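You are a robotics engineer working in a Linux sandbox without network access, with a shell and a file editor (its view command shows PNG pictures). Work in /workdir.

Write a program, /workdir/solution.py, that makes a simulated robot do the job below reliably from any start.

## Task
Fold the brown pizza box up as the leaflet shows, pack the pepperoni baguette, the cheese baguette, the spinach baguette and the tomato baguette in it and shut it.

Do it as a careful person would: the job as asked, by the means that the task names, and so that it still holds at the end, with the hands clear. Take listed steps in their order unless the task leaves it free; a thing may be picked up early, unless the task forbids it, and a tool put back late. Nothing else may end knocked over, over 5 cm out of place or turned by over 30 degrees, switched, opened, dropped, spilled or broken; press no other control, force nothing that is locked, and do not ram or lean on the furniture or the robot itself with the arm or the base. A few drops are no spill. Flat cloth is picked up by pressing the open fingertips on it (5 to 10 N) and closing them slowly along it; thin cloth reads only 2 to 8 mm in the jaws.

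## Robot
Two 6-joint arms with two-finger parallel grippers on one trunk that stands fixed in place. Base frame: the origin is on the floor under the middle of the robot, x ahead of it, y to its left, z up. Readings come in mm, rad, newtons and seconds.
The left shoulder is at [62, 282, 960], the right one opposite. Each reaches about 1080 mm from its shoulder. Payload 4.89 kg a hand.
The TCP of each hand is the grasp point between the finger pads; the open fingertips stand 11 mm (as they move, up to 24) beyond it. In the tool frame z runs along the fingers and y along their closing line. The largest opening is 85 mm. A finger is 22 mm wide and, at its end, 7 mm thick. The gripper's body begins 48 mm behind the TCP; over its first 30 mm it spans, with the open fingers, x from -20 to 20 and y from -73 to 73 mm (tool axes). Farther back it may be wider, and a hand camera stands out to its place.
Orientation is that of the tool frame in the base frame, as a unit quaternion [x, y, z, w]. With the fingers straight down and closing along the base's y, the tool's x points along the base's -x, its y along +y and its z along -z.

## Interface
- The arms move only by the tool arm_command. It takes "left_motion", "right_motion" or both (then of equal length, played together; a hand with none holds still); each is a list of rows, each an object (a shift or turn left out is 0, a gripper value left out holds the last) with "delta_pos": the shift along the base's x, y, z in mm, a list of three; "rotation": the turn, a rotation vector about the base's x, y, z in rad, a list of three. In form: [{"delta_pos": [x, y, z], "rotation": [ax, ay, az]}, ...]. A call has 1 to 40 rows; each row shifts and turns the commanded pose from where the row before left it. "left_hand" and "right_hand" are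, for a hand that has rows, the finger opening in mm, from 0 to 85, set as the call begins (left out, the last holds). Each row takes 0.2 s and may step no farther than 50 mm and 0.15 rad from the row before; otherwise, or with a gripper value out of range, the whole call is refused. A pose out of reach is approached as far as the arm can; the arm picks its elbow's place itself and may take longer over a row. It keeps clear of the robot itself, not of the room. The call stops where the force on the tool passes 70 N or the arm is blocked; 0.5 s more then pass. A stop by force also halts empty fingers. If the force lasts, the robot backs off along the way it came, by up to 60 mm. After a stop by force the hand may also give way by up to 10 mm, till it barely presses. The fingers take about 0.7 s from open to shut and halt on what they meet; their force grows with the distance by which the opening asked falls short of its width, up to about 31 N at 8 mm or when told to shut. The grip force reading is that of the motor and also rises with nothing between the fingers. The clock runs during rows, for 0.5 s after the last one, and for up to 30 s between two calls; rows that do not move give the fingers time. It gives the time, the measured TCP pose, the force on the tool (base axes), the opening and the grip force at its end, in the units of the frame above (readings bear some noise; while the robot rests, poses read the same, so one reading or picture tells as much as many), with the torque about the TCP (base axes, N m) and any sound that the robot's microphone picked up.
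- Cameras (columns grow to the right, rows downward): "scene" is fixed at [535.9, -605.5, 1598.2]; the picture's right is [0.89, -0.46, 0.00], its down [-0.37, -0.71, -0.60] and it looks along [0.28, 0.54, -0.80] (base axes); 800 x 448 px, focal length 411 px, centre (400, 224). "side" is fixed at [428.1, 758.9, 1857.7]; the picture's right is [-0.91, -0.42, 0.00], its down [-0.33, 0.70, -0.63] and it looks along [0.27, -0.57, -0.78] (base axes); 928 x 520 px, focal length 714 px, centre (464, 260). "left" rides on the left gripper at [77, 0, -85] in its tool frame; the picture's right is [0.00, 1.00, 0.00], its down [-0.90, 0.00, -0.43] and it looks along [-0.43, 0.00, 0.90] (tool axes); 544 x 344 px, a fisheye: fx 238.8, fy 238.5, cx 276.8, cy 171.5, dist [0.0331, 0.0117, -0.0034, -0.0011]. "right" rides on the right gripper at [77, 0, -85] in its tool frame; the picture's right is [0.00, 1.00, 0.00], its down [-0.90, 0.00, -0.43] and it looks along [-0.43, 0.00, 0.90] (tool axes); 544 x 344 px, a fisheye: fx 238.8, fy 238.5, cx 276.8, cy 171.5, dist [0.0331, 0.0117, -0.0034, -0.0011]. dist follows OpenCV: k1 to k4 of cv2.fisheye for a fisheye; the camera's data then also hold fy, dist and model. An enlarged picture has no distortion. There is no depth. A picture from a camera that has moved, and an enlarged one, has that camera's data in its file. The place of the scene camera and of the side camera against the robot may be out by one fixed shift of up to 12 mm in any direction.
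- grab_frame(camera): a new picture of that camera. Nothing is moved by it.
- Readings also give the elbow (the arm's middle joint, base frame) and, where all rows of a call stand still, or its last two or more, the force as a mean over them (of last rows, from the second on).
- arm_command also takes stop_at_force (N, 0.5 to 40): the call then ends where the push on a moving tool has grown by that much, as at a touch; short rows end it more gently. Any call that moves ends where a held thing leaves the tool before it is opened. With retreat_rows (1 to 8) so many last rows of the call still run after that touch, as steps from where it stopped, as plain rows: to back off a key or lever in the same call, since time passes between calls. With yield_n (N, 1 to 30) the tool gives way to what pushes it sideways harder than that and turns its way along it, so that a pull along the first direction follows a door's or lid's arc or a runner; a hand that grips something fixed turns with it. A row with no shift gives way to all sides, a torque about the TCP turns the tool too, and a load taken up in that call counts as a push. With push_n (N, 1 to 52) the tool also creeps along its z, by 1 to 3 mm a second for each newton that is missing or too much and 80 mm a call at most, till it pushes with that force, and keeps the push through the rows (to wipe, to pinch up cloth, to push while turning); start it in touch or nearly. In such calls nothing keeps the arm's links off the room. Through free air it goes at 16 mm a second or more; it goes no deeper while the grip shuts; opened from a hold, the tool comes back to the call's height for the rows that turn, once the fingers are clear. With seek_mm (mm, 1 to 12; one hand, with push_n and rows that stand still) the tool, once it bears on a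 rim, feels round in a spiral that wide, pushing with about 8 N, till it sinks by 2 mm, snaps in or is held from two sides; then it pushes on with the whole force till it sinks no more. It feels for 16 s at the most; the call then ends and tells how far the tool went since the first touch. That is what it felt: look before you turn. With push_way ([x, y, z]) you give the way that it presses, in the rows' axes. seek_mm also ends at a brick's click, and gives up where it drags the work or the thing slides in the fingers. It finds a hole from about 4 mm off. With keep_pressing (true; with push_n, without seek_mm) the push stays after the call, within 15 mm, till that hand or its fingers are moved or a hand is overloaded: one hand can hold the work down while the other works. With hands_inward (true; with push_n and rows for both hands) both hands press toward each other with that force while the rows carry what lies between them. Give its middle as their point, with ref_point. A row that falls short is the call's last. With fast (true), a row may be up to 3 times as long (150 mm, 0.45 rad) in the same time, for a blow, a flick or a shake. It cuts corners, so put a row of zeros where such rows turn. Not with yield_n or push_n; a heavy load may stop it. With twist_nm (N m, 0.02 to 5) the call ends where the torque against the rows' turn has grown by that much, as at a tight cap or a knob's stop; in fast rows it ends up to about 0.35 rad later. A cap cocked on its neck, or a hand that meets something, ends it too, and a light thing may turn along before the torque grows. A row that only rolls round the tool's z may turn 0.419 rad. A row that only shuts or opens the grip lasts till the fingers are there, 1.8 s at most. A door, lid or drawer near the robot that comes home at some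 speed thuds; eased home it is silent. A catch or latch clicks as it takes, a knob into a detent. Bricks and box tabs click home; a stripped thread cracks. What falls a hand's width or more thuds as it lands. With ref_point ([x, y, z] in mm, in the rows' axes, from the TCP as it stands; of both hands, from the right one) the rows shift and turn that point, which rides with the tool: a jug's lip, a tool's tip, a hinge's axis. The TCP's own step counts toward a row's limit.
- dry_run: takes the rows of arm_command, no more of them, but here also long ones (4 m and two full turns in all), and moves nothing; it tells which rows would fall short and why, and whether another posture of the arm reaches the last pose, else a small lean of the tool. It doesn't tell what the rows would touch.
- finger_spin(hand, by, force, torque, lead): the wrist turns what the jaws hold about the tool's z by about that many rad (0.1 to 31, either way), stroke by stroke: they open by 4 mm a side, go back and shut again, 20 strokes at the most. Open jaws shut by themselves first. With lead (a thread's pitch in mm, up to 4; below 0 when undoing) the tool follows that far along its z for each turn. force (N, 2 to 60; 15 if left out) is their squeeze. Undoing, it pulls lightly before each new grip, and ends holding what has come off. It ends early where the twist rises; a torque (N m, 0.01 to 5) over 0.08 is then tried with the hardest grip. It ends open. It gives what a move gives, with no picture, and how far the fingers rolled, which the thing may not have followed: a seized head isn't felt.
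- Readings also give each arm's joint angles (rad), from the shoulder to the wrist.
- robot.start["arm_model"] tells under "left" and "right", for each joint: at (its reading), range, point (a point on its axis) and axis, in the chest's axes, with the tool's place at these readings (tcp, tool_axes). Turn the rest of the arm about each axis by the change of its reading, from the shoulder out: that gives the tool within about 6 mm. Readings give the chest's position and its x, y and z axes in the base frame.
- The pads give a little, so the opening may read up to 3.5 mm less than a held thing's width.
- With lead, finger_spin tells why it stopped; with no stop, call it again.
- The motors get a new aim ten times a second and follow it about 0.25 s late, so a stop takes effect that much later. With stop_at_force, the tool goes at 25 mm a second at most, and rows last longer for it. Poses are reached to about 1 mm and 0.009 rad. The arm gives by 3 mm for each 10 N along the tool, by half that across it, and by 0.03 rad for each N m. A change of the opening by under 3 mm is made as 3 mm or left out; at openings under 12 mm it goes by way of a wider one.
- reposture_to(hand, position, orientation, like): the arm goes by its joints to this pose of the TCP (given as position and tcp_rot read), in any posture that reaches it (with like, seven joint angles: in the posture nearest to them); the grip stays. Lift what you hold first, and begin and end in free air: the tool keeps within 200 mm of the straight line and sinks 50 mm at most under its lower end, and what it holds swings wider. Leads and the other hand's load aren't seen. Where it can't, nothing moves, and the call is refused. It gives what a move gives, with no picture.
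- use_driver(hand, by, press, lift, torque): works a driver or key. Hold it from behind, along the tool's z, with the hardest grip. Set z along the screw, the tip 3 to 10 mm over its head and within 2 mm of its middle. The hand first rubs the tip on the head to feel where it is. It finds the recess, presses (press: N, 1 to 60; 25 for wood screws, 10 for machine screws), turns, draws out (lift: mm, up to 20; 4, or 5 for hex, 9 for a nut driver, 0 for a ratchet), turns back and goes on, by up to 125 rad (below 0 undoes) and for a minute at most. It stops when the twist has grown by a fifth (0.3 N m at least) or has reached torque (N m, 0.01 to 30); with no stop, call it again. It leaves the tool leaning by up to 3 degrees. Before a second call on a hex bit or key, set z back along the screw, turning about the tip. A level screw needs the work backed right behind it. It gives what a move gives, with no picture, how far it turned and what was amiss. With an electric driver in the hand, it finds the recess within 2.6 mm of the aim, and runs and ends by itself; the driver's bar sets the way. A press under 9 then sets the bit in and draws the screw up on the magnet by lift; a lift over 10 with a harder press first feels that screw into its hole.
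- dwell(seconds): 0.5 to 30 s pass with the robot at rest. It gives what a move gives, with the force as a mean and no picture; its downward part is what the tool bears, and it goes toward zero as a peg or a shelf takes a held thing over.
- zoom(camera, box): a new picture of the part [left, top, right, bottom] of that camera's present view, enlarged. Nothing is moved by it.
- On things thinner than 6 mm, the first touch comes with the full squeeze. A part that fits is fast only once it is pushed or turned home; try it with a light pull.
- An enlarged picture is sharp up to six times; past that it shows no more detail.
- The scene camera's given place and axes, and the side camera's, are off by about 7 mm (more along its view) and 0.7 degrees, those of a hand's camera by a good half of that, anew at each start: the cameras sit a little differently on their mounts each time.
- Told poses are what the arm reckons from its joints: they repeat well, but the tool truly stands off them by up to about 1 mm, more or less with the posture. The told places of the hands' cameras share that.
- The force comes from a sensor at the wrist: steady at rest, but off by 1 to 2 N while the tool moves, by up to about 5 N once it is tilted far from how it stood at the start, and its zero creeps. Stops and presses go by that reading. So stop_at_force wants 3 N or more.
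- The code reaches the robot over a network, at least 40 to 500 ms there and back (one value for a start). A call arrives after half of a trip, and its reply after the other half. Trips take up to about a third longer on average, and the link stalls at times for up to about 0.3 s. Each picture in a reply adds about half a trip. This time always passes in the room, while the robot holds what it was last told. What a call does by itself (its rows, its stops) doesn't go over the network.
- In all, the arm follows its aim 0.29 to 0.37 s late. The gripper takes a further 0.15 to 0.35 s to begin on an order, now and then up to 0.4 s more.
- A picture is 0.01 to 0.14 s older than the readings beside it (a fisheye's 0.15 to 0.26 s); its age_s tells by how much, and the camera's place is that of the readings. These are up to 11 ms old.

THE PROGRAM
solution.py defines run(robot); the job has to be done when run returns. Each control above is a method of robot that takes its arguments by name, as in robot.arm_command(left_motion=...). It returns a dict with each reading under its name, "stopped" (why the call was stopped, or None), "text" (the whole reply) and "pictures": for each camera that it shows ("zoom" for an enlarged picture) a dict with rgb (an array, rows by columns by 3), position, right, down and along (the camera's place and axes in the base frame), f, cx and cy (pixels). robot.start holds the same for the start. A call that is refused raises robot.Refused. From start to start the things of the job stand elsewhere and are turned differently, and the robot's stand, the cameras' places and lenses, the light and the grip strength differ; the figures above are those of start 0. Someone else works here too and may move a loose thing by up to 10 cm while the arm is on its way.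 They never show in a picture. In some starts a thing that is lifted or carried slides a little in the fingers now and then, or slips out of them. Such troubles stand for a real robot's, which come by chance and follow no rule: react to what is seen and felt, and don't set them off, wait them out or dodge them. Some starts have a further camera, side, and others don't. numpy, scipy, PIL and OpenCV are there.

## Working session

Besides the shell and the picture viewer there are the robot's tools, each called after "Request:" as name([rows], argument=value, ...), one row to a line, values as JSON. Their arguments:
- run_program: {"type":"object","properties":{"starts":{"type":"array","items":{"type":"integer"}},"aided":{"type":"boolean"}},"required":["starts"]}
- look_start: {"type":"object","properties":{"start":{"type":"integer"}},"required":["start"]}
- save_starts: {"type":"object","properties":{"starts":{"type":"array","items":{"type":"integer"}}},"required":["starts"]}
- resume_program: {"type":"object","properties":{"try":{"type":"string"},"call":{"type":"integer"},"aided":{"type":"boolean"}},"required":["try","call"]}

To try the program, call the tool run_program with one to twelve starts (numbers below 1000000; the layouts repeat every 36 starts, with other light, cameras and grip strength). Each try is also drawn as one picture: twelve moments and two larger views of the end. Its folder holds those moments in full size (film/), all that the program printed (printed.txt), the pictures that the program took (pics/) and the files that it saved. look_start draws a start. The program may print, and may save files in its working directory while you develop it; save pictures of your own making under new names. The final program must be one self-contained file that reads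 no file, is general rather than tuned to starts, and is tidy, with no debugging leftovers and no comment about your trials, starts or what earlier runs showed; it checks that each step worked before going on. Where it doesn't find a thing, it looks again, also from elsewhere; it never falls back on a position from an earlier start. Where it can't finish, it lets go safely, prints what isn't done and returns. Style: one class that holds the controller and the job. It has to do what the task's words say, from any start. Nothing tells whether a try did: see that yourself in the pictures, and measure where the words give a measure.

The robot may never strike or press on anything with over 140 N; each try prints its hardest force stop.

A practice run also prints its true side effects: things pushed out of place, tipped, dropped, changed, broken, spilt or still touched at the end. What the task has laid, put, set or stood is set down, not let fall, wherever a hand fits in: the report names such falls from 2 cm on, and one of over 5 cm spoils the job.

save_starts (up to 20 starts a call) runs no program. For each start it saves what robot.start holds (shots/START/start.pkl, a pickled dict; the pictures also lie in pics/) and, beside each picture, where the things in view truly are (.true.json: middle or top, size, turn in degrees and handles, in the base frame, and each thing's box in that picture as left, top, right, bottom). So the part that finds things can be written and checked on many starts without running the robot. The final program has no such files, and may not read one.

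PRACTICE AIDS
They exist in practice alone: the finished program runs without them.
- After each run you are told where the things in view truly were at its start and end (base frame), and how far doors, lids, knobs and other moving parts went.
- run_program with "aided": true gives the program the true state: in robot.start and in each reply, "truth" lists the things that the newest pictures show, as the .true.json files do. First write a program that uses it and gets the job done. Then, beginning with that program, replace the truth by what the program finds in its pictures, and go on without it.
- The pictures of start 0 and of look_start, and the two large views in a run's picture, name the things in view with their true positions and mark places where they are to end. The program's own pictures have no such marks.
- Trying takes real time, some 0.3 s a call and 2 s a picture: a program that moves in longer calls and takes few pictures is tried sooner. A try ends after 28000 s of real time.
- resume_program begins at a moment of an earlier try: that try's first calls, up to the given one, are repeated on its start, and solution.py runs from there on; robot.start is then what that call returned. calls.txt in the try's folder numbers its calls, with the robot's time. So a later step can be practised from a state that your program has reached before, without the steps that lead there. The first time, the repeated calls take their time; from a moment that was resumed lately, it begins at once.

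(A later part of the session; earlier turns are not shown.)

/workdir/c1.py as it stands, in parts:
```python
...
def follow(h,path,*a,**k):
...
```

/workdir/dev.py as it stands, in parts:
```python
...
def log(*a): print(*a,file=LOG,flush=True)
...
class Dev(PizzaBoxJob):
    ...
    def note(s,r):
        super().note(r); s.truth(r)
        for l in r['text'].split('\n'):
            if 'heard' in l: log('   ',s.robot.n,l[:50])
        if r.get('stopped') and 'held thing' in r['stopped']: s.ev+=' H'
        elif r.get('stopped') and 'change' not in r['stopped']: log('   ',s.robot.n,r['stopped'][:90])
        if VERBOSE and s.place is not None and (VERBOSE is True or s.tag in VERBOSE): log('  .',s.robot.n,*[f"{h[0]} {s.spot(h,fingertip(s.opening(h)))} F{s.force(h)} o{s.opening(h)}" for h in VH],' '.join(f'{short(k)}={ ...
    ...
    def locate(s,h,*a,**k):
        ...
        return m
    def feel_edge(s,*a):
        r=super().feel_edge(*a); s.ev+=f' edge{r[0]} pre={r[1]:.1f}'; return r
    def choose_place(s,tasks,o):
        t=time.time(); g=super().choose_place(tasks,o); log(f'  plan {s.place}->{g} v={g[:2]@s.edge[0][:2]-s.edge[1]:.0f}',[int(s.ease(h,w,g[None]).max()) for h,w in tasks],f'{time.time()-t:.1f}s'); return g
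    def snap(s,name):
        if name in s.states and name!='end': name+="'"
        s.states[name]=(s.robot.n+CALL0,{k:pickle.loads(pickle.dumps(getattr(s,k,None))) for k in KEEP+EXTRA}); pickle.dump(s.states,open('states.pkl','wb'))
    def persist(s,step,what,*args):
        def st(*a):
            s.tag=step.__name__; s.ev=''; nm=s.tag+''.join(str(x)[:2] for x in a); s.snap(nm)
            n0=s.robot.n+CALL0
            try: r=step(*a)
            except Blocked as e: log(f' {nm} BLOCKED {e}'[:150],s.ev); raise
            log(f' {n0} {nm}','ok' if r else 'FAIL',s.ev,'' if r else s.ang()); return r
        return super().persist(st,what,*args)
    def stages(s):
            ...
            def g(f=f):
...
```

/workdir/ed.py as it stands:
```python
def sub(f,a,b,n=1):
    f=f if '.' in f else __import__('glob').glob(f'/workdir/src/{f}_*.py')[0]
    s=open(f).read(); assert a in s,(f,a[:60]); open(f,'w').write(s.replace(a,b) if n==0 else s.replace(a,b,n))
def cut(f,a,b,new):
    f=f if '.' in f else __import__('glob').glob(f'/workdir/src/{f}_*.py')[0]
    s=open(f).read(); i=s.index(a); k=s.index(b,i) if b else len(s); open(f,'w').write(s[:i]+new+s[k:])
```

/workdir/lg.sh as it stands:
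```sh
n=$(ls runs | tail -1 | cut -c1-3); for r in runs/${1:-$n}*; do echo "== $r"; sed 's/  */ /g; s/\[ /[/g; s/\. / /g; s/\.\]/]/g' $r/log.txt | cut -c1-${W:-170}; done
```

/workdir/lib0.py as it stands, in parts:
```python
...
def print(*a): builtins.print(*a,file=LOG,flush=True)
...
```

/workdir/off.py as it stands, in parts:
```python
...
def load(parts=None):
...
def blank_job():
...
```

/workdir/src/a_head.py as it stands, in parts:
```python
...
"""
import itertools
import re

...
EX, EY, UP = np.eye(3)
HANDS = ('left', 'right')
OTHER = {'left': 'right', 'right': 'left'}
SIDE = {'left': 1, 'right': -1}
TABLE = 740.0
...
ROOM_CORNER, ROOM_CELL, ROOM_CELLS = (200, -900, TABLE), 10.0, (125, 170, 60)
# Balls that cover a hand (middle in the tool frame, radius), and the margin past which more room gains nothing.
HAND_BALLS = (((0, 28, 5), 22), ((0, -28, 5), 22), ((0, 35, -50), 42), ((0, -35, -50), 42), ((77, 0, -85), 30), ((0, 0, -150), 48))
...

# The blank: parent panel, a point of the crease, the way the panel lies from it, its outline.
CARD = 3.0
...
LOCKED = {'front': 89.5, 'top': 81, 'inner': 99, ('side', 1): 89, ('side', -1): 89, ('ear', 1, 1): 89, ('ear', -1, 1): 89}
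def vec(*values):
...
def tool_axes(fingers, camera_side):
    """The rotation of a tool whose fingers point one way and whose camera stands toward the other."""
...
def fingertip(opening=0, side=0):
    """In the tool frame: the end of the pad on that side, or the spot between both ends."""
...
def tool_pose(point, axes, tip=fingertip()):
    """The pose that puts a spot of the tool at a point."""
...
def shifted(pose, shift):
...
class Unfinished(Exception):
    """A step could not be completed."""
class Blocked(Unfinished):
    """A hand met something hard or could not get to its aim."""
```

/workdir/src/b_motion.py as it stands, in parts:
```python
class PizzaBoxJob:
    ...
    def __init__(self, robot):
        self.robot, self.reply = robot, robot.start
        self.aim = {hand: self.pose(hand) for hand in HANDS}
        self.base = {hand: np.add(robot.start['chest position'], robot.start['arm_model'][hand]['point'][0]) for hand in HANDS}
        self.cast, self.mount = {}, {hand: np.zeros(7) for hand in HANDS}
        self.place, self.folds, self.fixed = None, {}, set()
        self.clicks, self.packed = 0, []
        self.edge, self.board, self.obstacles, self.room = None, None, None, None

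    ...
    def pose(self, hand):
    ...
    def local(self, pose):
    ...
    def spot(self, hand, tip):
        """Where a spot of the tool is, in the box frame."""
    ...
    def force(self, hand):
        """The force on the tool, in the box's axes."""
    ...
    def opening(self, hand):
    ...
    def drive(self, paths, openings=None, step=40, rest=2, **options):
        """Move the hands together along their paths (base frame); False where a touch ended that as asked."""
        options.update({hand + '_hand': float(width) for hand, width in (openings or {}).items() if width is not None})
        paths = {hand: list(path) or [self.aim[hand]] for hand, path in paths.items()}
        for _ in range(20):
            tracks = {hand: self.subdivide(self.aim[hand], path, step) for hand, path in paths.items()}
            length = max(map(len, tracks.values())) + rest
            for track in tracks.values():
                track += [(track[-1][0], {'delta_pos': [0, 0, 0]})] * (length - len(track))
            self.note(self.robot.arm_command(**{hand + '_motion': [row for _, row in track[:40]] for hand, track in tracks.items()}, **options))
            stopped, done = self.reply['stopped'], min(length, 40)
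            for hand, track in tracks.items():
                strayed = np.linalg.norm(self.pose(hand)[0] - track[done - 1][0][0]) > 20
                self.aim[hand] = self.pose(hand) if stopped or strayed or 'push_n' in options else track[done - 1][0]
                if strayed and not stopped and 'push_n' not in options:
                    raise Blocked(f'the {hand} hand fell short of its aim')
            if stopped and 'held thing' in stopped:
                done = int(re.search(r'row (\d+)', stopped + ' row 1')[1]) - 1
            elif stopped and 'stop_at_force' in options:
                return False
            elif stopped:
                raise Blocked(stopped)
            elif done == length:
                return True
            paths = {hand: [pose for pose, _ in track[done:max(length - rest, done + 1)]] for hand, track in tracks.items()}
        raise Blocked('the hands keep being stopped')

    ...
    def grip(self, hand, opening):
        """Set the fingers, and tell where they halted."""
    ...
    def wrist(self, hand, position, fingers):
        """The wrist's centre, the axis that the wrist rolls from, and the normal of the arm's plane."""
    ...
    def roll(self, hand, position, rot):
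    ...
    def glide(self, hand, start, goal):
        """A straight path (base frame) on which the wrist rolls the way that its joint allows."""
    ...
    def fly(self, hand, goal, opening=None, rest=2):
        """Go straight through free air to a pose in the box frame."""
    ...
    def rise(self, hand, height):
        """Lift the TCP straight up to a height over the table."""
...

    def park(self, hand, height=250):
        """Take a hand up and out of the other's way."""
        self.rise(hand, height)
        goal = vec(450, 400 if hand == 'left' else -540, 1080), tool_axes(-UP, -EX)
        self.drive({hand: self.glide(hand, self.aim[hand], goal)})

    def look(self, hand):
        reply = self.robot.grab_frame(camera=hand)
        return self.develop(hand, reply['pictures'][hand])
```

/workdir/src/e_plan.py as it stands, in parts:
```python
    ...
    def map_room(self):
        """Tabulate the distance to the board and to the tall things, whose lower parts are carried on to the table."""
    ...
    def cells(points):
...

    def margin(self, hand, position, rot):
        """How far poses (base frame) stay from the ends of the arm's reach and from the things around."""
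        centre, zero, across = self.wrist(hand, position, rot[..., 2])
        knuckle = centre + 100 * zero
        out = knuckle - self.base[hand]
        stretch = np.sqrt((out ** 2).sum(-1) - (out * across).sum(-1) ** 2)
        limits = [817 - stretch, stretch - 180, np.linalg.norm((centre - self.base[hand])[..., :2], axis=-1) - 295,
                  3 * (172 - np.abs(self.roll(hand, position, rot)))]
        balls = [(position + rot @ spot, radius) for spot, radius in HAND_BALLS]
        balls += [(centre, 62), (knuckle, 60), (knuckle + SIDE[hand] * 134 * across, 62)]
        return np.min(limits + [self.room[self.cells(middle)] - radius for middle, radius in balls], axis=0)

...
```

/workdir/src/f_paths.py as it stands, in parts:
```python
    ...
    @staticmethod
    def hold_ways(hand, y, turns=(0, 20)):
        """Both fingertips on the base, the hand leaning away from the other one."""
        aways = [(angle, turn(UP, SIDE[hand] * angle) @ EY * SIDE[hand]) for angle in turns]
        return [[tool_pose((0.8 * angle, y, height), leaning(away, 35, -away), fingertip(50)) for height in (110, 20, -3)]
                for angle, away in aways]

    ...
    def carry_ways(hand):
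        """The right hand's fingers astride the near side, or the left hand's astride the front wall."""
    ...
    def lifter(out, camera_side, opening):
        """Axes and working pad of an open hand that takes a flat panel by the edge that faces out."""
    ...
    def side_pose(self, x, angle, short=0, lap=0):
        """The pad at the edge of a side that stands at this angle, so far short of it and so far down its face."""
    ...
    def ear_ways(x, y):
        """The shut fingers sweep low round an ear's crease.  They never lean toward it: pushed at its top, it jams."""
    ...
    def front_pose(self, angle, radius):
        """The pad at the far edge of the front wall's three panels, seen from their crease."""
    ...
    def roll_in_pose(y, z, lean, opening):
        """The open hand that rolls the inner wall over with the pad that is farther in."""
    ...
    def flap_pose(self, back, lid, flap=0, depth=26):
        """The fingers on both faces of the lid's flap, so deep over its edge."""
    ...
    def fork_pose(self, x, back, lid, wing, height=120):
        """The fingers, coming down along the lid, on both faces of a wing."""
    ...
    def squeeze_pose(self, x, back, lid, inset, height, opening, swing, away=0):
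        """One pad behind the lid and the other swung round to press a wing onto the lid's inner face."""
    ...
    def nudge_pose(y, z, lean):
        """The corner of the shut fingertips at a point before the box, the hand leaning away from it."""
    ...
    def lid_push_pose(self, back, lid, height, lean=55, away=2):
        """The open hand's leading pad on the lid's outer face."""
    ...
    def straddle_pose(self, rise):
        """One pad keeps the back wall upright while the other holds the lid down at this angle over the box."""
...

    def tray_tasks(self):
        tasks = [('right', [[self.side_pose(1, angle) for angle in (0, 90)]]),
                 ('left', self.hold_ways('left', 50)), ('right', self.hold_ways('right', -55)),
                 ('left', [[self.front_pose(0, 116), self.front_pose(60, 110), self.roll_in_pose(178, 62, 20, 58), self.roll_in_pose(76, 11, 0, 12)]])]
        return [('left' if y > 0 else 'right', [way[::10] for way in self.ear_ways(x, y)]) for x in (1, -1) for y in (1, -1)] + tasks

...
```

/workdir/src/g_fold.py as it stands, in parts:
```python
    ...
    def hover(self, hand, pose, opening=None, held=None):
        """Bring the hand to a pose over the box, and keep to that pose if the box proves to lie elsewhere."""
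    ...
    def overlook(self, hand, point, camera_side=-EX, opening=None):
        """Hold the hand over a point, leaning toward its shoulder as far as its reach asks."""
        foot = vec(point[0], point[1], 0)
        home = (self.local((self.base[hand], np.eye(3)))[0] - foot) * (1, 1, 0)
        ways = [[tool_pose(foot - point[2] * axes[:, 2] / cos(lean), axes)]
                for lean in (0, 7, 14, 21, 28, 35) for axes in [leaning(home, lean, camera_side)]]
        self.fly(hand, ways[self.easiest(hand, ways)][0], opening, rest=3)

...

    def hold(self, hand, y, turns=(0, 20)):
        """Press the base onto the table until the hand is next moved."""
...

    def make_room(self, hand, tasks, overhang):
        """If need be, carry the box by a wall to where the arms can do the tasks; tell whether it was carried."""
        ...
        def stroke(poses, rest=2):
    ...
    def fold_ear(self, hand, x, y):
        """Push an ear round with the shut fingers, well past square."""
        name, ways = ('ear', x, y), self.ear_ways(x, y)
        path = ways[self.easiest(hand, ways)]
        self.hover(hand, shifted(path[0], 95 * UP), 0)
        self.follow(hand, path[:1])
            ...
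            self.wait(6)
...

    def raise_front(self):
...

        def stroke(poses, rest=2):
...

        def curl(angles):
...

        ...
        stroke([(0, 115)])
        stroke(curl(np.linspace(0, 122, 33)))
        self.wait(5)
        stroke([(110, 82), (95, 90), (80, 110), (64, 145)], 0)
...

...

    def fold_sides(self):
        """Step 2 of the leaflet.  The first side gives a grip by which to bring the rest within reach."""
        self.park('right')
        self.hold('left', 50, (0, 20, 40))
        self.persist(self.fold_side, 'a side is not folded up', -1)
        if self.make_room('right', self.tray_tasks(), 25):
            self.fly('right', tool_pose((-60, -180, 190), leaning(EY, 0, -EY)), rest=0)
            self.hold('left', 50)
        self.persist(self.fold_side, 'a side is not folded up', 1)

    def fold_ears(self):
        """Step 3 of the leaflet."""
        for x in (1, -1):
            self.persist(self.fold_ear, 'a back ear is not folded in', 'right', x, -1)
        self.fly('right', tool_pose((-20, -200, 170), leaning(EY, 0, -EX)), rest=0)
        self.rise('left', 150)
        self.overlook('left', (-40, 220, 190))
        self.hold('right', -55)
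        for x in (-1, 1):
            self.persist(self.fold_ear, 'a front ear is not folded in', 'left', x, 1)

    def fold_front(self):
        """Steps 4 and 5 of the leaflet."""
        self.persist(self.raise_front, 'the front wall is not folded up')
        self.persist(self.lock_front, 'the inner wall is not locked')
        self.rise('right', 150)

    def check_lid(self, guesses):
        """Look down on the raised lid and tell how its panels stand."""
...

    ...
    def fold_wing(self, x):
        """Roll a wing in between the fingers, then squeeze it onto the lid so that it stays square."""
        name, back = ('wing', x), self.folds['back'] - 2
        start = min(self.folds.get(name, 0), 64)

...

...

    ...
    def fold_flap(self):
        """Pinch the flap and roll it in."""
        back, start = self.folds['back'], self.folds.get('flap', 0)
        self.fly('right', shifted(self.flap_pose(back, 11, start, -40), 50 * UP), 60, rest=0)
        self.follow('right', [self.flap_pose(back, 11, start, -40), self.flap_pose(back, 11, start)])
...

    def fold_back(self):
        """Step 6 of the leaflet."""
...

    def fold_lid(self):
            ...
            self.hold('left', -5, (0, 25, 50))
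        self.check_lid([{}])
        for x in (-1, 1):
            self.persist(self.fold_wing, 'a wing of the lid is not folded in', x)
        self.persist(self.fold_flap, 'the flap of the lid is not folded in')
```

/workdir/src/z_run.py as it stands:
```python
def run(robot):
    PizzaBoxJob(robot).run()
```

```bash
cd /workdir
python - <<'E'
from ed import *
cut('a',"# Balls that cover a hand","# The blank:",'''# Balls that cover a hand (middles in the tool frame), the radii of these and of the arm's, and a margin that is ample.
HAND_BALLS = ((0, 28, 5), (0, -28, 5), (0, 35, -50), (0, -35, -50), (77, 0, -85), (0, 0, -150))
RADII = np.array([22, 22, 42, 42, 30, 48, 62, 60, 62, 48, 48, 48, 62, 66, 60])
AMPLE = 35

''')
cut('e',"    def margin(self","    def choose_place",'''    def balls(self, hand, position, rot):
        """For poses in the base frame: the middles of the balls that cover the hand, its wrist and its arm."""
        centre, zero, across = self.wrist(hand, position, rot[..., 2])
        knuckle, aside = centre + 100 * zero, SIDE[hand] * 134 * across
        out = knuckle + aside - self.base[hand]
        span = np.linalg.norm(out, axis=-1, keepdims=True)
        along = (425 ** 2 - 392 ** 2 + span ** 2) / (2 * span)
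        upper = (along * out + np.sqrt(np.maximum(425 ** 2 - along ** 2, 0)) * np.cross(out, across)) / span
        arm = [out + share * (upper - out) for share in (0, 0.25, 0.5, 0.75, 1)] + [upper - aside, 0.7 * upper - aside]
        return np.stack([position + rot @ spot for spot in HAND_BALLS] + [centre, knuckle] + [self.base[hand] + spot for spot in arm], -2)

    def margin(self, hand, position, rot, others=None):
        """How far poses stay from the ends of the arm's reach, from the things around and from the other arm's balls."""
        balls, count = self.balls(hand, position, rot), len(HAND_BALLS)
        stretch = np.linalg.norm(balls[:, count + 2] - self.base[hand], axis=1)
        limits = [817 - stretch, stretch - 180, np.linalg.norm((balls[:, count] - self.base[hand])[:, :2], axis=1) - 295,
                  3 * (172 - np.abs(self.roll(hand, position, rot))), (self.room[self.cells(balls)] - RADII).min(1)]
        if others is not None:
            squares = (balls ** 2).sum(2)[:, :, None] + (others ** 2).sum(2)[:, None] - 2 * balls @ others.transpose(0, 2, 1)
            gaps = np.sqrt(np.abs(squares)) - RADII - RADII[:, None]
            gaps[:, :count, :count] = AMPLE
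            limits.append(gaps.min((1, 2)))
        return np.min(limits, axis=0)

    @staticmethod
    def placed(pose, places):
        """A pose in the box frame as poses in the base frame, for several places of the box."""
        axes = Rotation.from_euler('z', places[:, 2:], degrees=True).as_matrix()
        return np.column_stack([places[:, :2], np.full(len(places), TABLE)]) + axes @ pose[0], axes @ pose[1]

    def ease(self, hand, ways, places, beside=None):
        """The least margin for each way (a list of poses) and place of the box, with the other hand in the pose beside."""
        others = beside and self.balls(OTHER[hand], *self.placed(beside, places))
        margins = [np.min([self.margin(hand, *self.placed(pose, places), others) for pose in way], axis=0) for way in ways]
        return np.minimum(margins, AMPLE) - 0.5 * np.arange(len(ways))[:, None]

    def easiest(self, hand, ways):
        """The way to take: the first that leaves ample margin, else the one that leaves most."""
        return ways[self.ease(hand, ways, self.place[None], self.local(self.aim[OTHER[hand]])).argmax()]

    def comfort(self, stint, places):
        """The least margin for each way of holding the box and each place, while the other hand does its tasks."""
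        holder, holds, tasks = stint
        return np.array([np.min([own] + [self.ease(OTHER[holder], ways, places, hold[-1]).max(0) for ways in tasks], axis=0)
                         for hold, own in zip(holds, self.ease(holder, holds, places))])

''')
cut('e',"    def choose_place",None,'''    def choose_place(self, stint, carrier, chores=()):
        """The place near the present one that best suits a stint, and chores that one hand does alone."""
        ticks = np.arange(-275, 276, 25.0)
        places = self.place + np.array(list(itertools.product(ticks, ticks, np.arange(-112, 113, 7.0))))
        places = places[(places[:, 2] > -95) & (places[:, 2] < 60) | (places == self.place).all(1)]

        def spread(points, where):
            origins, axes = self.placed((np.zeros(3), np.eye(3)), where)
            return origins[:, None] + points @ axes.transpose(0, 2, 1)

        def journey():
            return [self.place + share * (places - self.place) for share in np.linspace(0, 1, 6)]

        inward, offset = self.edge
        borne = [(x, y, 0) for x in (-119, 119) for y in (-86, 86)] + ([] if 'back' in self.folds else [(40, -220, 0)])
        places = places[(spread(np.array(borne, float), places) @ inward).min(1) > offset - 20]
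        rim = self.rim(self.folds, 40)[0]
        gaps = [self.room[self.cells(spread(rim, where))].min(1) for where in journey()]
        keep = np.min(gaps, axis=0) >= np.minimum(gaps[0], 15)
        places, score = places[keep], np.minimum(gaps[-1][keep], AMPLE)
        if not len(places):
            raise Unfinished('there is no room to work on the box')
        change = places - self.place
        effort = 0.03 * np.linalg.norm(change[:, :2], axis=1) + 0.08 * np.abs(change[:, 2]) + 8 * change.any(1)
        for hand, ways in [stint[:2], *((OTHER[stint[0]], ways) for ways in stint[2]), *chores]:
            score = np.minimum(score, self.ease(hand, ways, places).max(0))
            places, score, effort = (values[score > score.max() - 45] for values in (places, score, effort))
        carrying = np.min([self.ease(carrier, self.carry_ways(carrier), where) for where in journey()], axis=0).max(0)
        score = np.minimum(score, np.where(effort > 0, 4 * carrying + 20, AMPLE))
        return places[(np.minimum(score, self.comfort(stint, places).max(0)) - effort).argmax()]

''')
cut('f',"    def tray_tasks(self)",None,'''    # A stint: the hand that holds the box down, its ways to do so, and for each task of the other hand the possible ways.

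    def side_stint(self, x):
        tasks = [[[self.side_pose(x, angle) for angle in (0, 150)]]]
        return 'left', self.hold_ways('left', 50), tasks + [[way[::10] for way in self.ear_ways(side, -1)] for side in (1, -1) if x > 0]

    def front_stint(self):
        wall = [self.front_pose(0, 116), self.front_pose(122, 74), self.roll_in_pose(178, 62, 20, 58), self.roll_in_pose(76, 11, 0, 12)]
        return 'right', self.hold_ways('right', -55, (0, 20)), [[wall]] + [[way[::10] for way in self.ear_ways(x, 1)] for x in (1, -1)]

    def back_stint(self):
        path = [tool_pose((0, -352, 100), *self.lifter(-EY, -EX, 85))] + [self.flap_pose(back, 22) for back in (13, 50, 91)]
        return 'left', self.hold_ways('left', 10), [[path + [self.flap_pose(55, 12, 0, -30)]]]

    def wing_stint(self, x):
        path = [self.fork_pose(x, 50, 12, wing) for wing in np.linspace(0, 115, 9)] + [self.fork_pose(x, 40, 11, 0, 230)]
        path += [self.squeeze_pose(x, 58, 11, swing / 2, 135, 44, swing) for swing in np.linspace(30, 90, 5)]
        path += [self.squeeze_pose(x, *pose) for pose in ((26, 11, 15, 140, 64, 30, 100), (26, 11, 15, 140, 64, 30), (38, 11, 30, 128, 64, 90, 110))]
        return 'left', self.hold_ways('left', -5), [[path]]

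    def flap_stint(self):
        path = [self.flap_pose(40, 11, *pose) for pose in ((0, -40), (0, 26), (32, 26), (64, 26), (96, 26), (55, -40))]
        return 'left', self.hold_ways('left', -5), [[path]]

    def shut_stint(self):
        path = [self.lid_push_pose(39, 10, 260, 55, 40), self.lid_push_pose(39, 10, 150), self.straddle_pose(50), self.straddle_pose(1)]
        return 'left', [[self.nudge_pose(*pose) for pose in ((135, 135, 35), (90, 42, 45), (55, 120, 10), (72, 66, 28))]], [[path]]

''')
sub('f',"def hold_ways(hand, y, turns=(0, 20)):","def hold_ways(hand, y, turns=(0, 22, 44)):")
sub('b',"""                strayed = np.linalg.norm(self.pose(hand)[0] - track[done - 1][0][0]) > 20
                self.aim[hand] = self.pose(hand) if stopped or strayed or 'push_n' in options else track[done - 1][0]
                if strayed and not stopped and 'push_n' not in options:
                    raise Blocked(f'the {hand} hand fell short of its aim')
""","""                goal, reached = track[done - 1][0], self.pose(hand)
                short = f'{hand} hand out of reach' in self.reply['text']
                self.aim[hand] = reached if stopped or short or 'push_n' in options else goal
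                if short and (np.linalg.norm(reached[0] - goal[0]) > 12 or np.abs(reached[1] - goal[1]).max() > 0.1):
                    raise Blocked(f'the {hand} hand fell short of its aim')
""")
sub('b',"self.place, self.folds, self.fixed = None, {}, set()","self.place, self.folds, self.fixed, self.stint = None, {}, set(), None")
sub('g',"self.fly(hand, ways[self.easiest(hand, ways)][0], opening, rest=3)","self.fly(hand, self.easiest(hand, ways)[0], opening, rest=3)")
sub('g',"""        name, ways = ('ear', x, y), self.ear_ways(x, y)
        path = ways[self.easiest(hand, ways)]
""","""        name, path = ('ear', x, y), self.easiest(hand, self.ear_ways(x, y))
""")
cut('g',"    def hold(self, hand","    def feel_edge",'''    def make_room(self, stint, chores=()):
        """If need be, carry the box by a wall to where the arms can best do a stint and some chores."""
        hand = 'left' if self.fixed else 'right'
        ways = self.carry_ways(hand)
        for _ in range(3):
            goal = self.choose_place(stint, hand, chores)
            if (goal == self.place).all():
                return
            self.park(OTHER[hand])
            self.rise(hand, 150)
            above, astride = ways[self.ease(hand, ways, np.linspace(self.place, goal, 6)).min(1).argmax()]
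            self.hover(hand, above, 40)
            self.follow(hand, [astride], rest=0)
            if self.grip(hand, 0) < 14:
                places = np.linspace(self.place, goal, int(np.linalg.norm((goal - self.place) * (1, 1, 3)) / 12) + 2)
                self.drive({hand: zip(*self.placed(shifted(astride, UP / 2), places))})
                self.place = goal
            self.grip(hand, 40)
            self.follow(hand, [above], rest=0)
            self.overlook(hand, (-30, 0, 190))
            self.locate(hand)

    def set_up(self, stint):
        """Bring the box within reach, and press its base onto the table until that hand is next moved."""
        hand, ways, _ = stint
        self.stint = None
        self.rise(hand, 150)
        self.park(OTHER[hand])
        if self.folds.get(('side', -1), 0) > 70:
            self.make_room(stint)
            self.park(OTHER[hand])
        above, near, through = ways[self.comfort(stint, self.place[None]).argmax()]
        self.hover(hand, above, 50)
        self.follow(hand, [near], rest=0)
        self.follow(hand, [through], step=5, rest=0, stop_at_force=4)
        self.follow(hand, [], rest=5, push_n=40, push_way=[0, 0, -1], keep_pressing=True)
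        if self.force(hand)[2] < 20 or abs(self.spot(hand, fingertip(50))[2] - 3) > 12:
            raise Blocked('the box could not be held down')
        self.stint = stint

    def persist(self, stint, what, step, *args):
        """Do a step, which tells whether it worked, up to three times, with the box held as the stint says."""
        for _ in range(3):
            try:
                if stint is not self.stint:
                    self.set_up(stint)
                if step(*args):
                    return
            except Blocked:
                self.let_go()
        raise Unfinished(what)

    def let_go(self):
        """Ease the fingers off whatever they hold, and lift both hands clear."""
        self.stint = None
        for hand in sorted(HANDS, key=lambda hand: self.reply[hand + '_force'][2]):
            self.aim[hand] = self.pose(hand)
            with contextlib.suppress(Blocked):
                self.grip(hand, min(self.opening(hand) + 20, 85))
                self.rise(hand, max(self.aim[hand][0][2] - TABLE + 60, 150))

    # ------------------------------------------------------------------ folding

''')
sub('a',"import itertools\n","import contextlib\nimport itertools\n")
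cut('g',"    def fold_sides(self)","    def check_lid",'')
cut('g',"    def fold_back(self)",None,'''    def fold_sides(self):
        """Step 2 of the leaflet.  The first side gives a grip by which to bring the rest within reach."""
        for x in (-1, 1):
            self.persist(self.side_stint(x), 'a side is not folded up', self.fold_side, x)

    def fold_ears(self):
        """Step 3 of the leaflet."""
        for y, hand, stint in ((-1, 'right', self.stint or self.side_stint(1)), (1, 'left', self.front_stint())):
            for x in (-y, y):
                self.persist(stint, 'an ear is not folded in', self.fold_ear, hand, x, y)

    def fold_front(self):
        """Steps 4 and 5 of the leaflet."""
        stint = self.stint or self.front_stint()
        self.persist(stint, 'the front wall is not folded up', self.raise_front)
        self.persist(stint, 'the inner wall is not locked', self.lock_front)

    def fold_back(self):
        """Step 6 of the leaflet."""
        self.persist(self.back_stint(), 'the back wall is not folded up', self.raise_lid)

    def fold_lid(self):
        """Step 7 of the leaflet."""
        for x in (-1, 1):
            self.persist(self.wing_stint(x), 'a wing of the lid is not folded in', self.fold_wing, x)
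        self.persist(self.flap_stint(), 'the flap of the lid is not folded in', self.fold_flap)

''')
sub('g',"""        name, back = ('wing', x), self.folds['back'] - 2
""","""        self.check_lid([{}])
        name, back = ('wing', x), self.folds['back'] - 2
""")
sub('g',"""        back, start = self.folds['back'], self.folds.get('flap', 0)
""","""        self.check_lid([{}])
        back, start = self.folds['back'], self.folds.get('flap', 0)
""")
sub('b',"""        self.rise(hand, height)
        goal = vec(450, 400 if hand == 'left' else -540, 1080), tool_axes(-UP, -EX)
        self.drive({hand: self.glide(hand, self.aim[hand], goal)})
""","""        goal = vec(450, 400 if hand == 'left' else -540, 1080), tool_axes(-UP, -EX)
        if np.linalg.norm(self.aim[hand][0] - goal[0]) > 10:
            self.rise(hand, 300 if hand == 'right' and 'back' in self.folds else 200)
            self.drive({hand: self.glide(hand, self.aim[hand], goal)})
""")
sub('b',"def park(self, hand, height=250):","def park(self, hand):")
cut('dev.py',"    def choose_place","    def snap","""    def choose_place(s,st,c,ch=()):
        t=time.time(); g=super().choose_place(st,c,ch); m=s.comfort(st,g[None]).max()
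        if (g!=s.place).any() or m<25: log(f'  plan {s.place}->{g} v={g[:2]@s.edge[0][:2]-s.edge[1]:.0f} m={m:.0f}',[int(s.ease(h,w,g[None]).max()) for h,w in ch],f'{time.time()-t:.1f}s')
        return g
    def set_up(s,st):
        s.tag='set_up'
        try: super().set_up(st)
        except Blocked as e: log(f' {s.robot.n+CALL0} set_up BLOCKED {e}'[:120]); raise
""")
sub('dev.py',"def persist(s,step,what,*args):","def persist(s,stint,what,step,*args):")
sub('dev.py',"return super().persist(st,what,*args)","return super().persist(stint,what,st,*args)")
sub('dev.py',"""        if r.get('stopped') and 'held""","""            if 'out of reach' in l: log('   ',s.robot.n+CALL0,s.tag,l[:5],l[l.find('(row'):][:110],'m',[int(s.margin(h,s.pose(h)[0][None],s.pose(h)[1][None],s.balls(OTHER[h],*s.pose(OTHER[h]))[None])[0]) for h in HANDS] if s.room is not None else '')
        if r.get('stopped') and 'held""")
E
cat off.py; cat > t10.py <<'E'
from off import *
import pickle,time
j=blank_job()
st=pickle.load(open('runs/054_start34/states.pkl','rb'))
for k,v in st['fold_wing-1'][1].items(): setattr(j,k,v)
j.map_room()
R=(vec(517.8,-64.5,879.4),Rotation.from_quat([-0.051,0.897,-0.196,0.394]).as_matrix()); L=(vec(789.1,-145.6,765.3),Rotation.from_quat([-0.569,0.763,-0.183,-0.246]).as_matrix())
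a,b=j.balls('right',*R),j.balls('left',*L); g=np.linalg.norm(a[:,None]-b,axis=2)-RADII-RADII[:,None]
print(g.min(),np.unravel_index(g.argmin(),g.shape),b[12].round())
for run in ('054_start34','054_start27'):
  st=pickle.load(open(f'runs/{run}/states.pkl','rb'))
  for k,v in st['fold_sides'][1].items(): setattr(j,k,v)
  j.map_room(); print(run,j.place.round(),j.comfort(j.side_stint(-1),j.place[None]).T.round())
  for name,s,f in (('side',j.side_stint(1),{('side',-1):87}),('front',j.front_stint(),{('side',1):87,('ear',1,-1):80,('ear',-1,-1):80}),('back',j.back_stint(),LOCKED),('w-',j.wing_stint(-1),{'back':42,'lid':15}),('w+',j.wing_stint(1),{}),('flap',j.flap_stint(),{}),('shut',j.shut_stint(),{})):
    j.folds.update(f); t=time.time(); j.place=j.choose_place(s,'left' if 'inner' in j.folds else 'right'); print(name,j.place.round(),j.comfort(s,j.place[None]).T.round(),round(time.time()-t,1))
E
python t10.py
```

```text
import pickle,glob,time,sys,numpy as np,os
np.set_printoptions(precision=2,suppress=True,linewidth=200)
def load(parts=None):
    fs=sorted(glob.glob('src/[b-y]_*.py')); src=open('src/a_head.py').read()
    if not any('b_' in f for f in fs): src+='class PizzaBoxJob:\n'
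    src+=''.join(open(f).read() for f in fs); g={}; exec(compile(src,'sol','exec'),g); return g
G=load(); globals().update({k:v for k,v in G.items() if not k.startswith('__')})
def blank_job():
    j=PizzaBoxJob.__new__(PizzaBoxJob); j.cast={}; j.mount={h:np.zeros(7) for h in HANDS}; j.folds={}; j.fixed=set(); j.base={'left':vec(60,420,960),'right':vec(60,-420,960)}; return j
def true_place(T):
    L={'right side':(-119,0),'left side':(119,0),'back wall':(0,-86.5),'front wall':(0,86.5)}; P=[(0,0)];Q=[T['brown pizza box']['centre'][:2]]
    for k,v in L.items():
        if k in T: P.append(v); Q.append(T[k]['pivot'][:2])
    if 'lid' in T and abs(T.get('back wall',{'now':9})['now'])<2: P.append((0,-139.7)); Q.append(T['lid']['pivot'][:2])
    if len(P)<3: return np.array([*Q[0],(T['brown pizza box']['yaw'])%360-180])
    P=np.array(P,float);Q=np.array(Q,float); p=P-P.mean(0); q=Q-Q.mean(0)
    a=np.arctan2((p[:,0]*q[:,1]-p[:,1]*q[:,0]).sum(),(p*q).sum()); B=np.array([[np.cos(a),-np.sin(a)],[np.sin(a),np.cos(a)]])
    return np.array([*(Q.mean(0)-B@P.mean(0)),np.degrees(a)])
36.15574886209288 (np.int64(6), np.int64(13)) [ 438.  279. 1093.]
054_start34 [ 806. -251.   -2.] [[33. 34. 24.]]
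side [ 731. -251.   -2.] [[35. 34. 18.]] 0.8
front [ 706. -226.    5.] [[34. 34.]] 0.4
back [ 706. -226.    5.] [[27. 23. -8.]] 0.4
w- [ 706. -226.    5.] [[ 35.  34. -10.]] 0.5
w+ [ 706. -176.  -23.] [[35. 34. 34.]] 0.5
flap [ 706. -176.  -23.] [[35. 34. 34.]] 0.5
shut [ 706. -176.  -23.] [[32.]] 0.4
054_start27 [ 818. -235.   12.] [[ 35.  34. -13.]]
side [ 793. -285.   -2.] [[25. 34. 18.]] 0.4
front [ 768. -260.   33.] [[-13. -13.]] 0.4
back [ 768. -260.   -2.] [[27. 23. 14.]] 0.3
w- [ 768. -260.   -2.] [[29. 34. 11.]] 0.5
w+ [ 743. -235.  -30.] [[-2. 34. 34.]] 0.5
flap [ 743. -235.  -30.] [[-2. 34. 34.]] 0.4
shut [ 693. -210.  -30.] [[35.]] 0.4
```

```bash
cd /workdir && python - <<'E'
from ed import *
sub('e',"gaps = np.sqrt(np.abs(squares)) - RADII - RADII[:, None]\n            gaps[:, :count, :count] = AMPLE","gaps = np.sqrt(np.abs(squares)) - RADII - RADII[:, None]\n            gaps[:, count:, count:] -= 34\n            gaps[:, :count, :count] = AMPLE")
E
cat > t11.py <<'E'
from off import *
import pickle,time
def why(j,hand,way,beside=None):
    out=[]
    for k,pose in enumerate(way):
        p,r=j.placed(pose,j.place[None]); b=j.balls(hand,p,r)[0]; st=np.linalg.norm(b[8]-j.base[hand])
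        d={'far':817-st,'near':min(st-180,np.linalg.norm((b[6]-j.base[hand])[:2])-295),'roll':3*(172-abs(j.roll(hand,p,r)[0]))}
        room=j.room[j.cells(b)]-RADII; d[f'room{room.argmin()}']=room.min()
        if beside is not None:
            o=j.balls(OTHER[hand],*j.placed(beside,j.place[None]))[0]; g=np.linalg.norm(b[:,None]-o,axis=2)-RADII-RADII[:,None]; g[6:,6:]-=34; g[:6,:6]=99; d['arm%d/%d'%np.unravel_index(g.argmin(),g.shape)]=g.min()
        n=min(d,key=d.get); out.append((round(d[n]),n,k))
    return min(out)
def explain(j,s):
    h=s[1][j.comfort(s,j.place[None]).argmax()]
    return [why(j,s[0],h)]+[max(why(j,OTHER[s[0]],w,h[-1]) for w in ways) for ways in s[2]]
if __name__=='__main__':
  j=blank_job()
  for run in sys.argv[1:]:
    st=pickle.load(open(glob.glob(f'runs/{run}')[0]+'/states.pkl','rb'))
    for k,v in st['fold_sides'][1].items(): setattr(j,k,v)
    j.map_room(); print(run,j.place.round(),explain(j,j.side_stint(-1)))
    for name,s,f in (('side',j.side_stint(1),{('side',-1):87}),('front',j.front_stint(),{('side',1):87,('ear',1,-1):80,('ear',-1,-1):80}),('back',j.back_stint(),LOCKED),('w-',j.wing_stint(-1),{'back':42,'lid':15}),('w+',j.wing_stint(1),{}),('flap',j.flap_stint(),{}),('shut',j.shut_stint(),{})):
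        j.folds.update(f); j.place=j.choose_place(s,'left' if 'inner' in j.folds else 'right'); print(name,j.place.round(),[e for e in explain(j,s) if e[0]<30])
E
python t11.py 054_start27 054_start34
```

```text
054_start27 [ 818. -235.   12.] [(68, 'far', 0), (78, 'arm6/6', 1)]
side [ 793. -285.   -2.] []
front [ 768. -260.   33.] [(-13, 'far', 1)]
back [ 768. -260.   -2.] [(27, 'arm2/6', 3)]
w- [ 768. -260.   -2.] []
w+ [ 743. -235.  -30.] []
flap [ 743. -235.  -30.] [(11, 'arm6/6', 4)]
shut [ 693. -210.  -30.] []
054_start34 [ 806. -251.   -2.] [(55, 'far', 0), (63, 'arm6/6', 1)]
side [ 731. -251.   -2.] []
front [ 706. -226.    5.] []
back [ 706. -226.    5.] [(27, 'arm2/6', 3)]
w- [ 706. -226.    5.] []
w+ [ 706. -176.  -23.] []
flap [ 706. -176.  -23.] [(15, 'arm6/6', 4)]
shut [ 706. -176.  -23.] []
```

```bash
cd /workdir && python - <<'E'
from ed import *
sub('e',"min(1) > offset - 20]","min(1) > offset - (10 if self.fixed else 45)]")
sub('f',"self.front_pose(122, 74), self.roll_in_pose(178","self.front_pose(115, 76), self.roll_in_pose(178")
sub('g',"""        stroke(curl(np.linspace(0, 122, 33)))
""","""        stroke(curl(np.linspace(0, 105, 28)), 0)
        with contextlib.suppress(Blocked):
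            stroke(curl(np.linspace(109, 122, 4)))
""")
E
python t11.py 054_start27 | head -4; python build.py
```

```text
054_start27 [ 818. -235.   12.] [(68, 'far', 0), (78, 'arm6/6', 1)]
side [ 768. -285.    5.] []
front [ 743. -260.   26.] [(9, 'far', 1)]
back [ 743. -260.   12.] [(27, 'arm2/6', 3)]
1182 lines
```

Request:
run_program(starts=[27,34], aided=true)

```text
start 27: the program ran to its end; ended at 398 s after 155 calls; force stops 0; side effects: none; picture: runs/059_start27/film.png
truly, at the start (base frame, mm): brown pizza box middle [818.0, -234.0, 741.0], turned -167.0 degrees; pepperoni baguette middle [643.0, 242.0, 757.0], turned -178.0 degrees; brown pizza box inside top [818.0, -236.0, 743.0], turned -167.0 degrees; cheese baguette middle [643.0, 162.0, 757.0], turned 177.0 degrees; spinach baguette middle [643.0, 82.0, 757.0], turned -179.0 degrees; tomato baguette middle [642.0, 2.0, 757.0], turned 179.0 degrees; baguette board middle [643.0, 122.0, 744.0], turned 180.0 degrees; brown pizza box right back ear middle [701.0, -376.0, 741.0], turned to 0.0 degrees (shut 90.0, open 0.0); brown pizza box right side middle [676.0, -266.0, 741.0], turned to 0.0 degrees (shut 90.0, open 0.0); brown pizza box right lid wing middle [736.0, -483.0, 741.0], turned to 0.0 degrees (shut 90.0, open 0.0); brown pizza box back wall middle [843.0, -345.0, 741.0], turned to -0.0 degrees (shut 90.0, open 0.0); brown pizza box right front ear middle [651.0, -157.0, 741.0], turned to -0.0 degrees (shut 90.0, open 0.0); brown pizza box lid middle [867.0, -450.0, 741.0], turned to -0.0 degrees (shut 90.0, open 0.0); brown pizza box front wall middle [793.0, -124.0, 741.0], turned to -0.0 degrees (shut 90.0, open 0.0); brown pizza box wall top middle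 [787.0, -95.0, 741.0], turned to -0.0 degrees (shut 90.0, open 0.0); brown pizza box inner wall middle [780.0, -66.0, 741.0], turned to -0.0 degrees (shut 90.0, open 0.0)
truly, at the end (base frame, mm): brown pizza box middle [721.0, -265.0, 741.0], turned -132.0 degrees; pepperoni baguette middle [643.0, 242.0, 757.0], turned -178.0 degrees; brown pizza box inside top [722.0, -267.0, 743.0], turned -132.0 degrees; cheese baguette middle [643.0, 162.0, 757.0], turned 177.0 degrees; spinach baguette middle [643.0, 82.0, 757.0], turned -179.0 degrees; tomato baguette middle [642.0, 2.0, 757.0], turned 179.0 degrees; brown pizza box right front ear middle [552.0, -288.0, 767.0], turned to -12.8 degrees (shut 90.0, open 0.0); brown pizza box inner wall middle [592.0, -151.0, 742.0], turned to -0.0 degrees (shut 90.0, open 0.0); brown pizza box wall top middle [614.0, -170.0, 742.0], turned to 0.0 degrees (shut 90.0, open 0.0); brown pizza box right side middle [640.0, -357.0, 768.0], turned to 82.3 degrees (shut 90.0, open 0.0); brown pizza box front wall middle [636.0, -190.0, 742.0], turned to 0.0 degrees (shut 90.0, open 0.0); brown pizza box left back ear middle [853.0, -254.0, 773.0], turned to 73.7 degrees (shut 90.0, open 0.0); brown pizza box right back ear middle [725.0, -395.0, 772.0], turned to 78.7 degrees (shut 90.0, open 0.0); brown pizza box back wall middle [806.0, -341.0, 742.0], turned to 0.0 degrees (shut 90.0, open 0.0); brown pizza box left side middle [803.0, -173.0, 768.0], turned to 79.1 degrees (shut 90.0, open 0.0); brown pizza box left front ear middle [723.0, -94.0, 767.0], turned to -10.7 degrees (shut 90.0, open 0.0)
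truly, parts that move: brown pizza box right back ear turns from 90 (shut) to 0 (open) degrees: 0 at the start, -27.9 to 136.7 on the way, 78.7 at the end; brown pizza box right side turns from 90 (shut) to 0 (open) degrees: 0 at the start, 0 to 146.7 on the way, 82.3 at the end; brown pizza box right lid wing turns from 90 (shut) to 0 (open) degrees: 0 at the start, 0 to 0 on the way, -0 at the end; brown pizza box back wall turns from 90 (shut) to 0 (open) degrees: -0 at the start, -0 to -0 on the way, 0 at the end; brown pizza box right front ear turns from 90 (shut) to 0 (open) degrees: -0 at the start, -27.9 to -0 on the way, -12.8 at the end; brown pizza box lid turns from 90 (shut) to 0 (open) degrees: -0 at the start, -0 to -0 on the way, -0 at the end; brown pizza box front wall turns from 90 (shut) to 0 (open) degrees: -0 at the start, -0 to 0.1 on the way, 0 at the end; brown pizza box wall top turns from 90 (shut) to 0 (open) degrees: -0 at the start, -0 to -0 on the way, 0 at the end
Stopped: an ear is not folded in. Not done: the ears, the front wall, the back wall, the lid's wings and flap.

start 34: the program ran to its end; ended at 728 s after 306 calls; force stops 0; side effects: snack box is still touched; picture: runs/059_start34/film.png
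truly, at the start (base frame, mm): brown pizza box middle [806.0, -251.0, 741.0], turned 179.0 degrees; pepperoni baguette middle [1076.0, 172.0, 757.0], turned 113.0 degrees; brown pizza box inside top [806.0, -253.0, 743.0], turned 179.0 degrees; cheese baguette middle [1002.0, 143.0, 757.0], turned 108.0 degrees; spinach baguette middle [927.0, 115.0, 757.0], turned 112.0 degrees; tomato baguette middle [852.0, 87.0, 757.0], turned 110.0 degrees; brown pizza box right side middle [661.0, -249.0, 741.0], turned to 0.0 degrees (shut 90.0, open 0.0); brown pizza box right front ear middle [663.0, -136.0, 741.0], turned to -0.0 degrees (shut 90.0, open 0.0); brown pizza box right back ear middle [659.0, -361.0, 741.0], turned to 0.0 degrees (shut 90.0, open 0.0); brown pizza box front wall middle [808.0, -138.0, 741.0], turned to -0.0 degrees (shut 90.0, open 0.0); brown pizza box wall top middle [809.0, -108.0, 741.0], turned to -0.0 degrees (shut 90.0, open 0.0); brown pizza box right lid wing middle [667.0, -474.0, 741.0], turned to 0.0 degrees (shut 90.0, open 0.0)
truly, at the end (base frame, mm): brown pizza box middle [732.0, -234.0, 741.0], turned 148.0 degrees; pepperoni baguette middle [1076.0, 172.0, 757.0], turned 113.0 degrees; brown pizza box inside top [731.0, -235.0, 743.0], turned 148.0 degrees; cheese baguette middle [1002.0, 143.0, 757.0], turned 108.0 degrees; spinach baguette middle [927.0, 115.0, 757.0], turned 112.0 degrees; tomato baguette middle [852.0, 87.0, 757.0], turned 110.0 degrees; brown pizza box inner wall middle [774.0, -166.0, 770.0], turned to 100.8 degrees (shut 90.0, open 0.0); brown pizza box front wall middle [778.0, -160.0, 768.0], turned to 89.6 degrees (shut 90.0, open 0.0); brown pizza box wall top middle [776.0, -163.0, 795.0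], turned to 78.3 degrees (shut 90.0, open 0.0); brown pizza box left side middle [833.0, -297.0, 768.0], turned to 88.6 degrees (shut 90.0, open 0.0); brown pizza box back wall middle [672.0, -330.0, 744.0], turned to 5.7 degrees (shut 90.0, open 0.0); brown pizza box left front ear middle [853.0, -211.0, 769.0], turned to 89.9 degrees (shut 90.0, open 0.0); brown pizza box left back ear middle [762.0, -357.0, 769.0], turned to 78.9 degrees (shut 90.0, open 0.0); brown pizza box right side middle [630.0, -171.0, 768.0], turned to 88.6 degrees (shut 90.0, open 0.0); brown pizza box right front ear middle [699.0, -115.0, 769.0], turned to 89.9 degrees (shut 90.0, open 0.0); brown pizza box right back ear middle [608.0, -261.0, 769.0], turned to 79.0 degrees (shut 90.0, open 0.0)
truly, parts that move: brown pizza box right side turns from 90 (shut) to 0 (open) degrees: 0 at the start, 0 to 145.9 on the way, 88.6 at the end; brown pizza box right front ear turns from 90 (shut) to 0 (open) degrees: -0 at the start, -27.1 to 137.5 on the way, 89.9 at the end; brown pizza box right back ear turns from 90 (shut) to 0 (open) degrees: 0 at the start, -27 to 135.5 on the way, 79 at the end; brown pizza box front wall turns from 90 (shut) to 0 (open) degrees: -0 at the start, -0 to 90.5 on the way, 89.6 at the end; brown pizza box wall top turns from 90 (shut) to 0 (open) degrees: -0 at the start, -0 to 98.5 on the way, 78.3 at the end; brown pizza box right lid wing turns from 90 (shut) to 0 (open) degrees: 0 at the start, 0 to 152 on the way, 89.6 at the end; brown pizza box inner wall turns from 90 (shut) to 0 (open) degrees: -0 at the start, -1.4 to 109.3 on the way, 100.8 at the end; brown pizza box back wall turns from 90 (shut) to 0 (open) degrees: -0 at the start, -0.2 to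 90.5 on the way, 5.7 at the end
The box is folded, packed and shut.
```

```bash
cd /workdir; W=200 sh lg.sh
```

```text
== runs/059_start27
0 survey done t=17 [815.9 -240.1 12.2] err [-2.1 -5.7 -0.6] 
12 calibrate_hands done t=55 [817.7 -234.5 12.4] err [-0.3 -0.1 -0.4] 
 31 fold_side-1 ok edge[2 0 0.1] pre=4.0 v17:89/87 
 plan [819.4 -234.7 12.6]->[769.4 -284.7 5.6] v=110 m=35 [] 0.5s
 67 fold_side1 ok edge[-1 0 -0.1] pre=4.9 v22:88/86 
26 fold_sides done t=210 [768.8 -284.8 5.5] err [0.2 -0.2 -0.1] s-=87 s+=86 e-+=-13 e++=-11 e--=-13 e+-=-11
 82 fold_earri1-1 ok v24:80/79 
 91 fold_earri-1-1 ok v26:57/80 
 plan [767.5 -285.1 5.5]->[742.5 -260.1 47.5] v=108 m=12 [] 0.3s
 plan [740.1 -261.6 47.5]->[715.1 -261.6 47.5] v=88 m=29 [] 0.3s
 plan [712.4 -263.1 47.8]->[712.4 -263.1 47.8] v=85 m=22 [] 0.3s
 128 fold_ear left (row 18: the arm would meet the other arm; short by 14.0 mm and 0.0 rad) m [1, 1]
 fold_earle-11 BLOCKED the left hand fell short of its aim 
 130 fold_ear left (row 1: the arm would meet the other arm; short by 20.0 mm and 0.0 rad) m [-3, -3]
 plan [712.5 -261 47.4]->[712.5 -261 47.4] v=87 m=22 [] 0.5s
 141 fold_ear left (row 19: the arm would meet the other arm; short by 9.0 mm and 0.0 rad) m [-4, -4]
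 fold_earle-11 BLOCKED the left hand fell short of its aim 
 143 fold_ear left (row 1: the arm would meet the other arm; short by 29.0 mm and 0.0 rad) m [-4, -4]
 147 set_up left (row 2: the arm would meet the other arm; short by 20.0 mm and 0.0 rad) m [3, 3]
 147 set_up BLOCKED the left hand fell short of its aim
 151 set_up left (row 1: the arm would meet the other arm; short by 24.0 mm and 0.0 rad) m [3, 3]
 153 set_up left (row 1: the arm would meet the other arm; short by 30.0 mm and 0.0 rad) m [3, 3]
end 155 s-=82 s+=79 e-+=-13 e++=-11 e--=79 e+-=74
== runs/059_start34
0 survey done t=14 [811.3 -250.2 -0.7] err [5.1 1.1 0.3] 
12 calibrate_hands done t=48 [806.3 -251.3 -1.7] err [0.1 -0.1 -0.7] 
 31 fold_side-1 ok edge[4.1 0 0.5] pre=4.4 v17:87/86 
 plan [807.9 -251.9 -1.2]->[732.9 -251.9 -1.2] v=150 m=35 [] 0.9s
 68 fold_side1 ok edge[1 0 0.8] pre=4.0 v22:89/87 
26 fold_sides done t=190 [731.8 -252.2 -2.3] err [-1 1.2 -1 ] s-=86 s+=87 e-+=-12 e++=-12 e--=-12 e+-=-12
 82 fold_earri1-1 ok v24:80/79 
 91 fold_earri-1-1 ok v26:80/79 
 plan [731.8 -253.5 -2.1]->[706.8 -253.5 18.9] v=124 m=35 [] 0.5s
 loc v29 set_up sh=0.99 mv=4 err=[-1.5 3.7 -1 ]
 118 fold_earle-11 ok v31:80/81 
 127 fold_earle11 ok v33:80/77 
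82 fold_ears done t=333 [704.9 -254.5 18.3] err [-2.1 -0.3 -1.1] s-=83 s+=84 e-+=81 e++=77 e--=79 e+-=79
 136 raise_front ok edge[0 -1.4 0.9] pre=4.6 v35:39/42,50/46 
 176 heard: click, click
 151 lock_front ok H 
136 fold_front done t=421 [707 -256.5 18.5] err [-1.6 -0.5 -0.6] s-=89 s+=90 e-+=90 e++=90 e--=79 e+-=79 front=90 top=80 inner=99
 plan [707 -256.5 18.5]->[707 -256.5 4.5] v=124 m=27 [] 0.5s
 195 raise_lid ok edge[0 -1.4 0.4] pre=4.4 v40:43/42,15/15 
178 fold_back done t=503 [708.2 -258 3.9] err [-0.6 0.4 -0.7] s-=88 s+=88 e-+=90 e++=90 e--=85 e+-=85 front=90 top=78 inner=101 back=42 lid=15 flap=-1
 222 fold_wing-1 ok v43:91/90 
 plan [708.4 -258.5 3.8]->[733.4 -233.5 -31.2] v=150 m=34 [] 0.5s
 loc v46 set_up sh=0.70 mv=8 err=[-5.4 -7.2 -0.8]
 loc v47 fold_wing sh=0.89 mv=8 err=[-0.7 -0.7 -0.4]
 262 fold_wing1 ok v48:92/90 
 plan [730.3 -234.1 -32.5]->[730.3 -234.1 -32.5] v=147 m=11 [] 0.4s
 loc v49 set_up sh=0.77 mv=8 err=[-4.9 -6.8 -0.1]
 293 fold_flap ok v51:40/-37 
214 fold_lid done t=728 [730.5 -233.7 -32.5] err [-1.5 0.1 -0.5] s-=89 s+=89 e-+=90 e++=90 e--=79 e+-=79 front=90 top=78 inner=101 back=6 lid=22 flap=-37 w-=90 w+=90
end 306 s-=89 s+=89 e-+=90 e++=90 e--=79 e+-=79 front=90 top=78 inner=101 back=6 lid=22 flap=-37 w-=90 w+=90
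```

```bash
cd /workdir && cat > c1.py <<'E'
j.tag='x'
log(j.folds)
try: j.fold_flap()
except Blocked as e: log(e)
log(j.folds)
E
python build.py from=059_start34:fold_flap custom=c1.py v=x va=back,lid,flap vh=right; python rv.py 059_start34 3 480 46 48 49 50 51 43
```

```text
resume runs/059_start34 293
1182 lines
```

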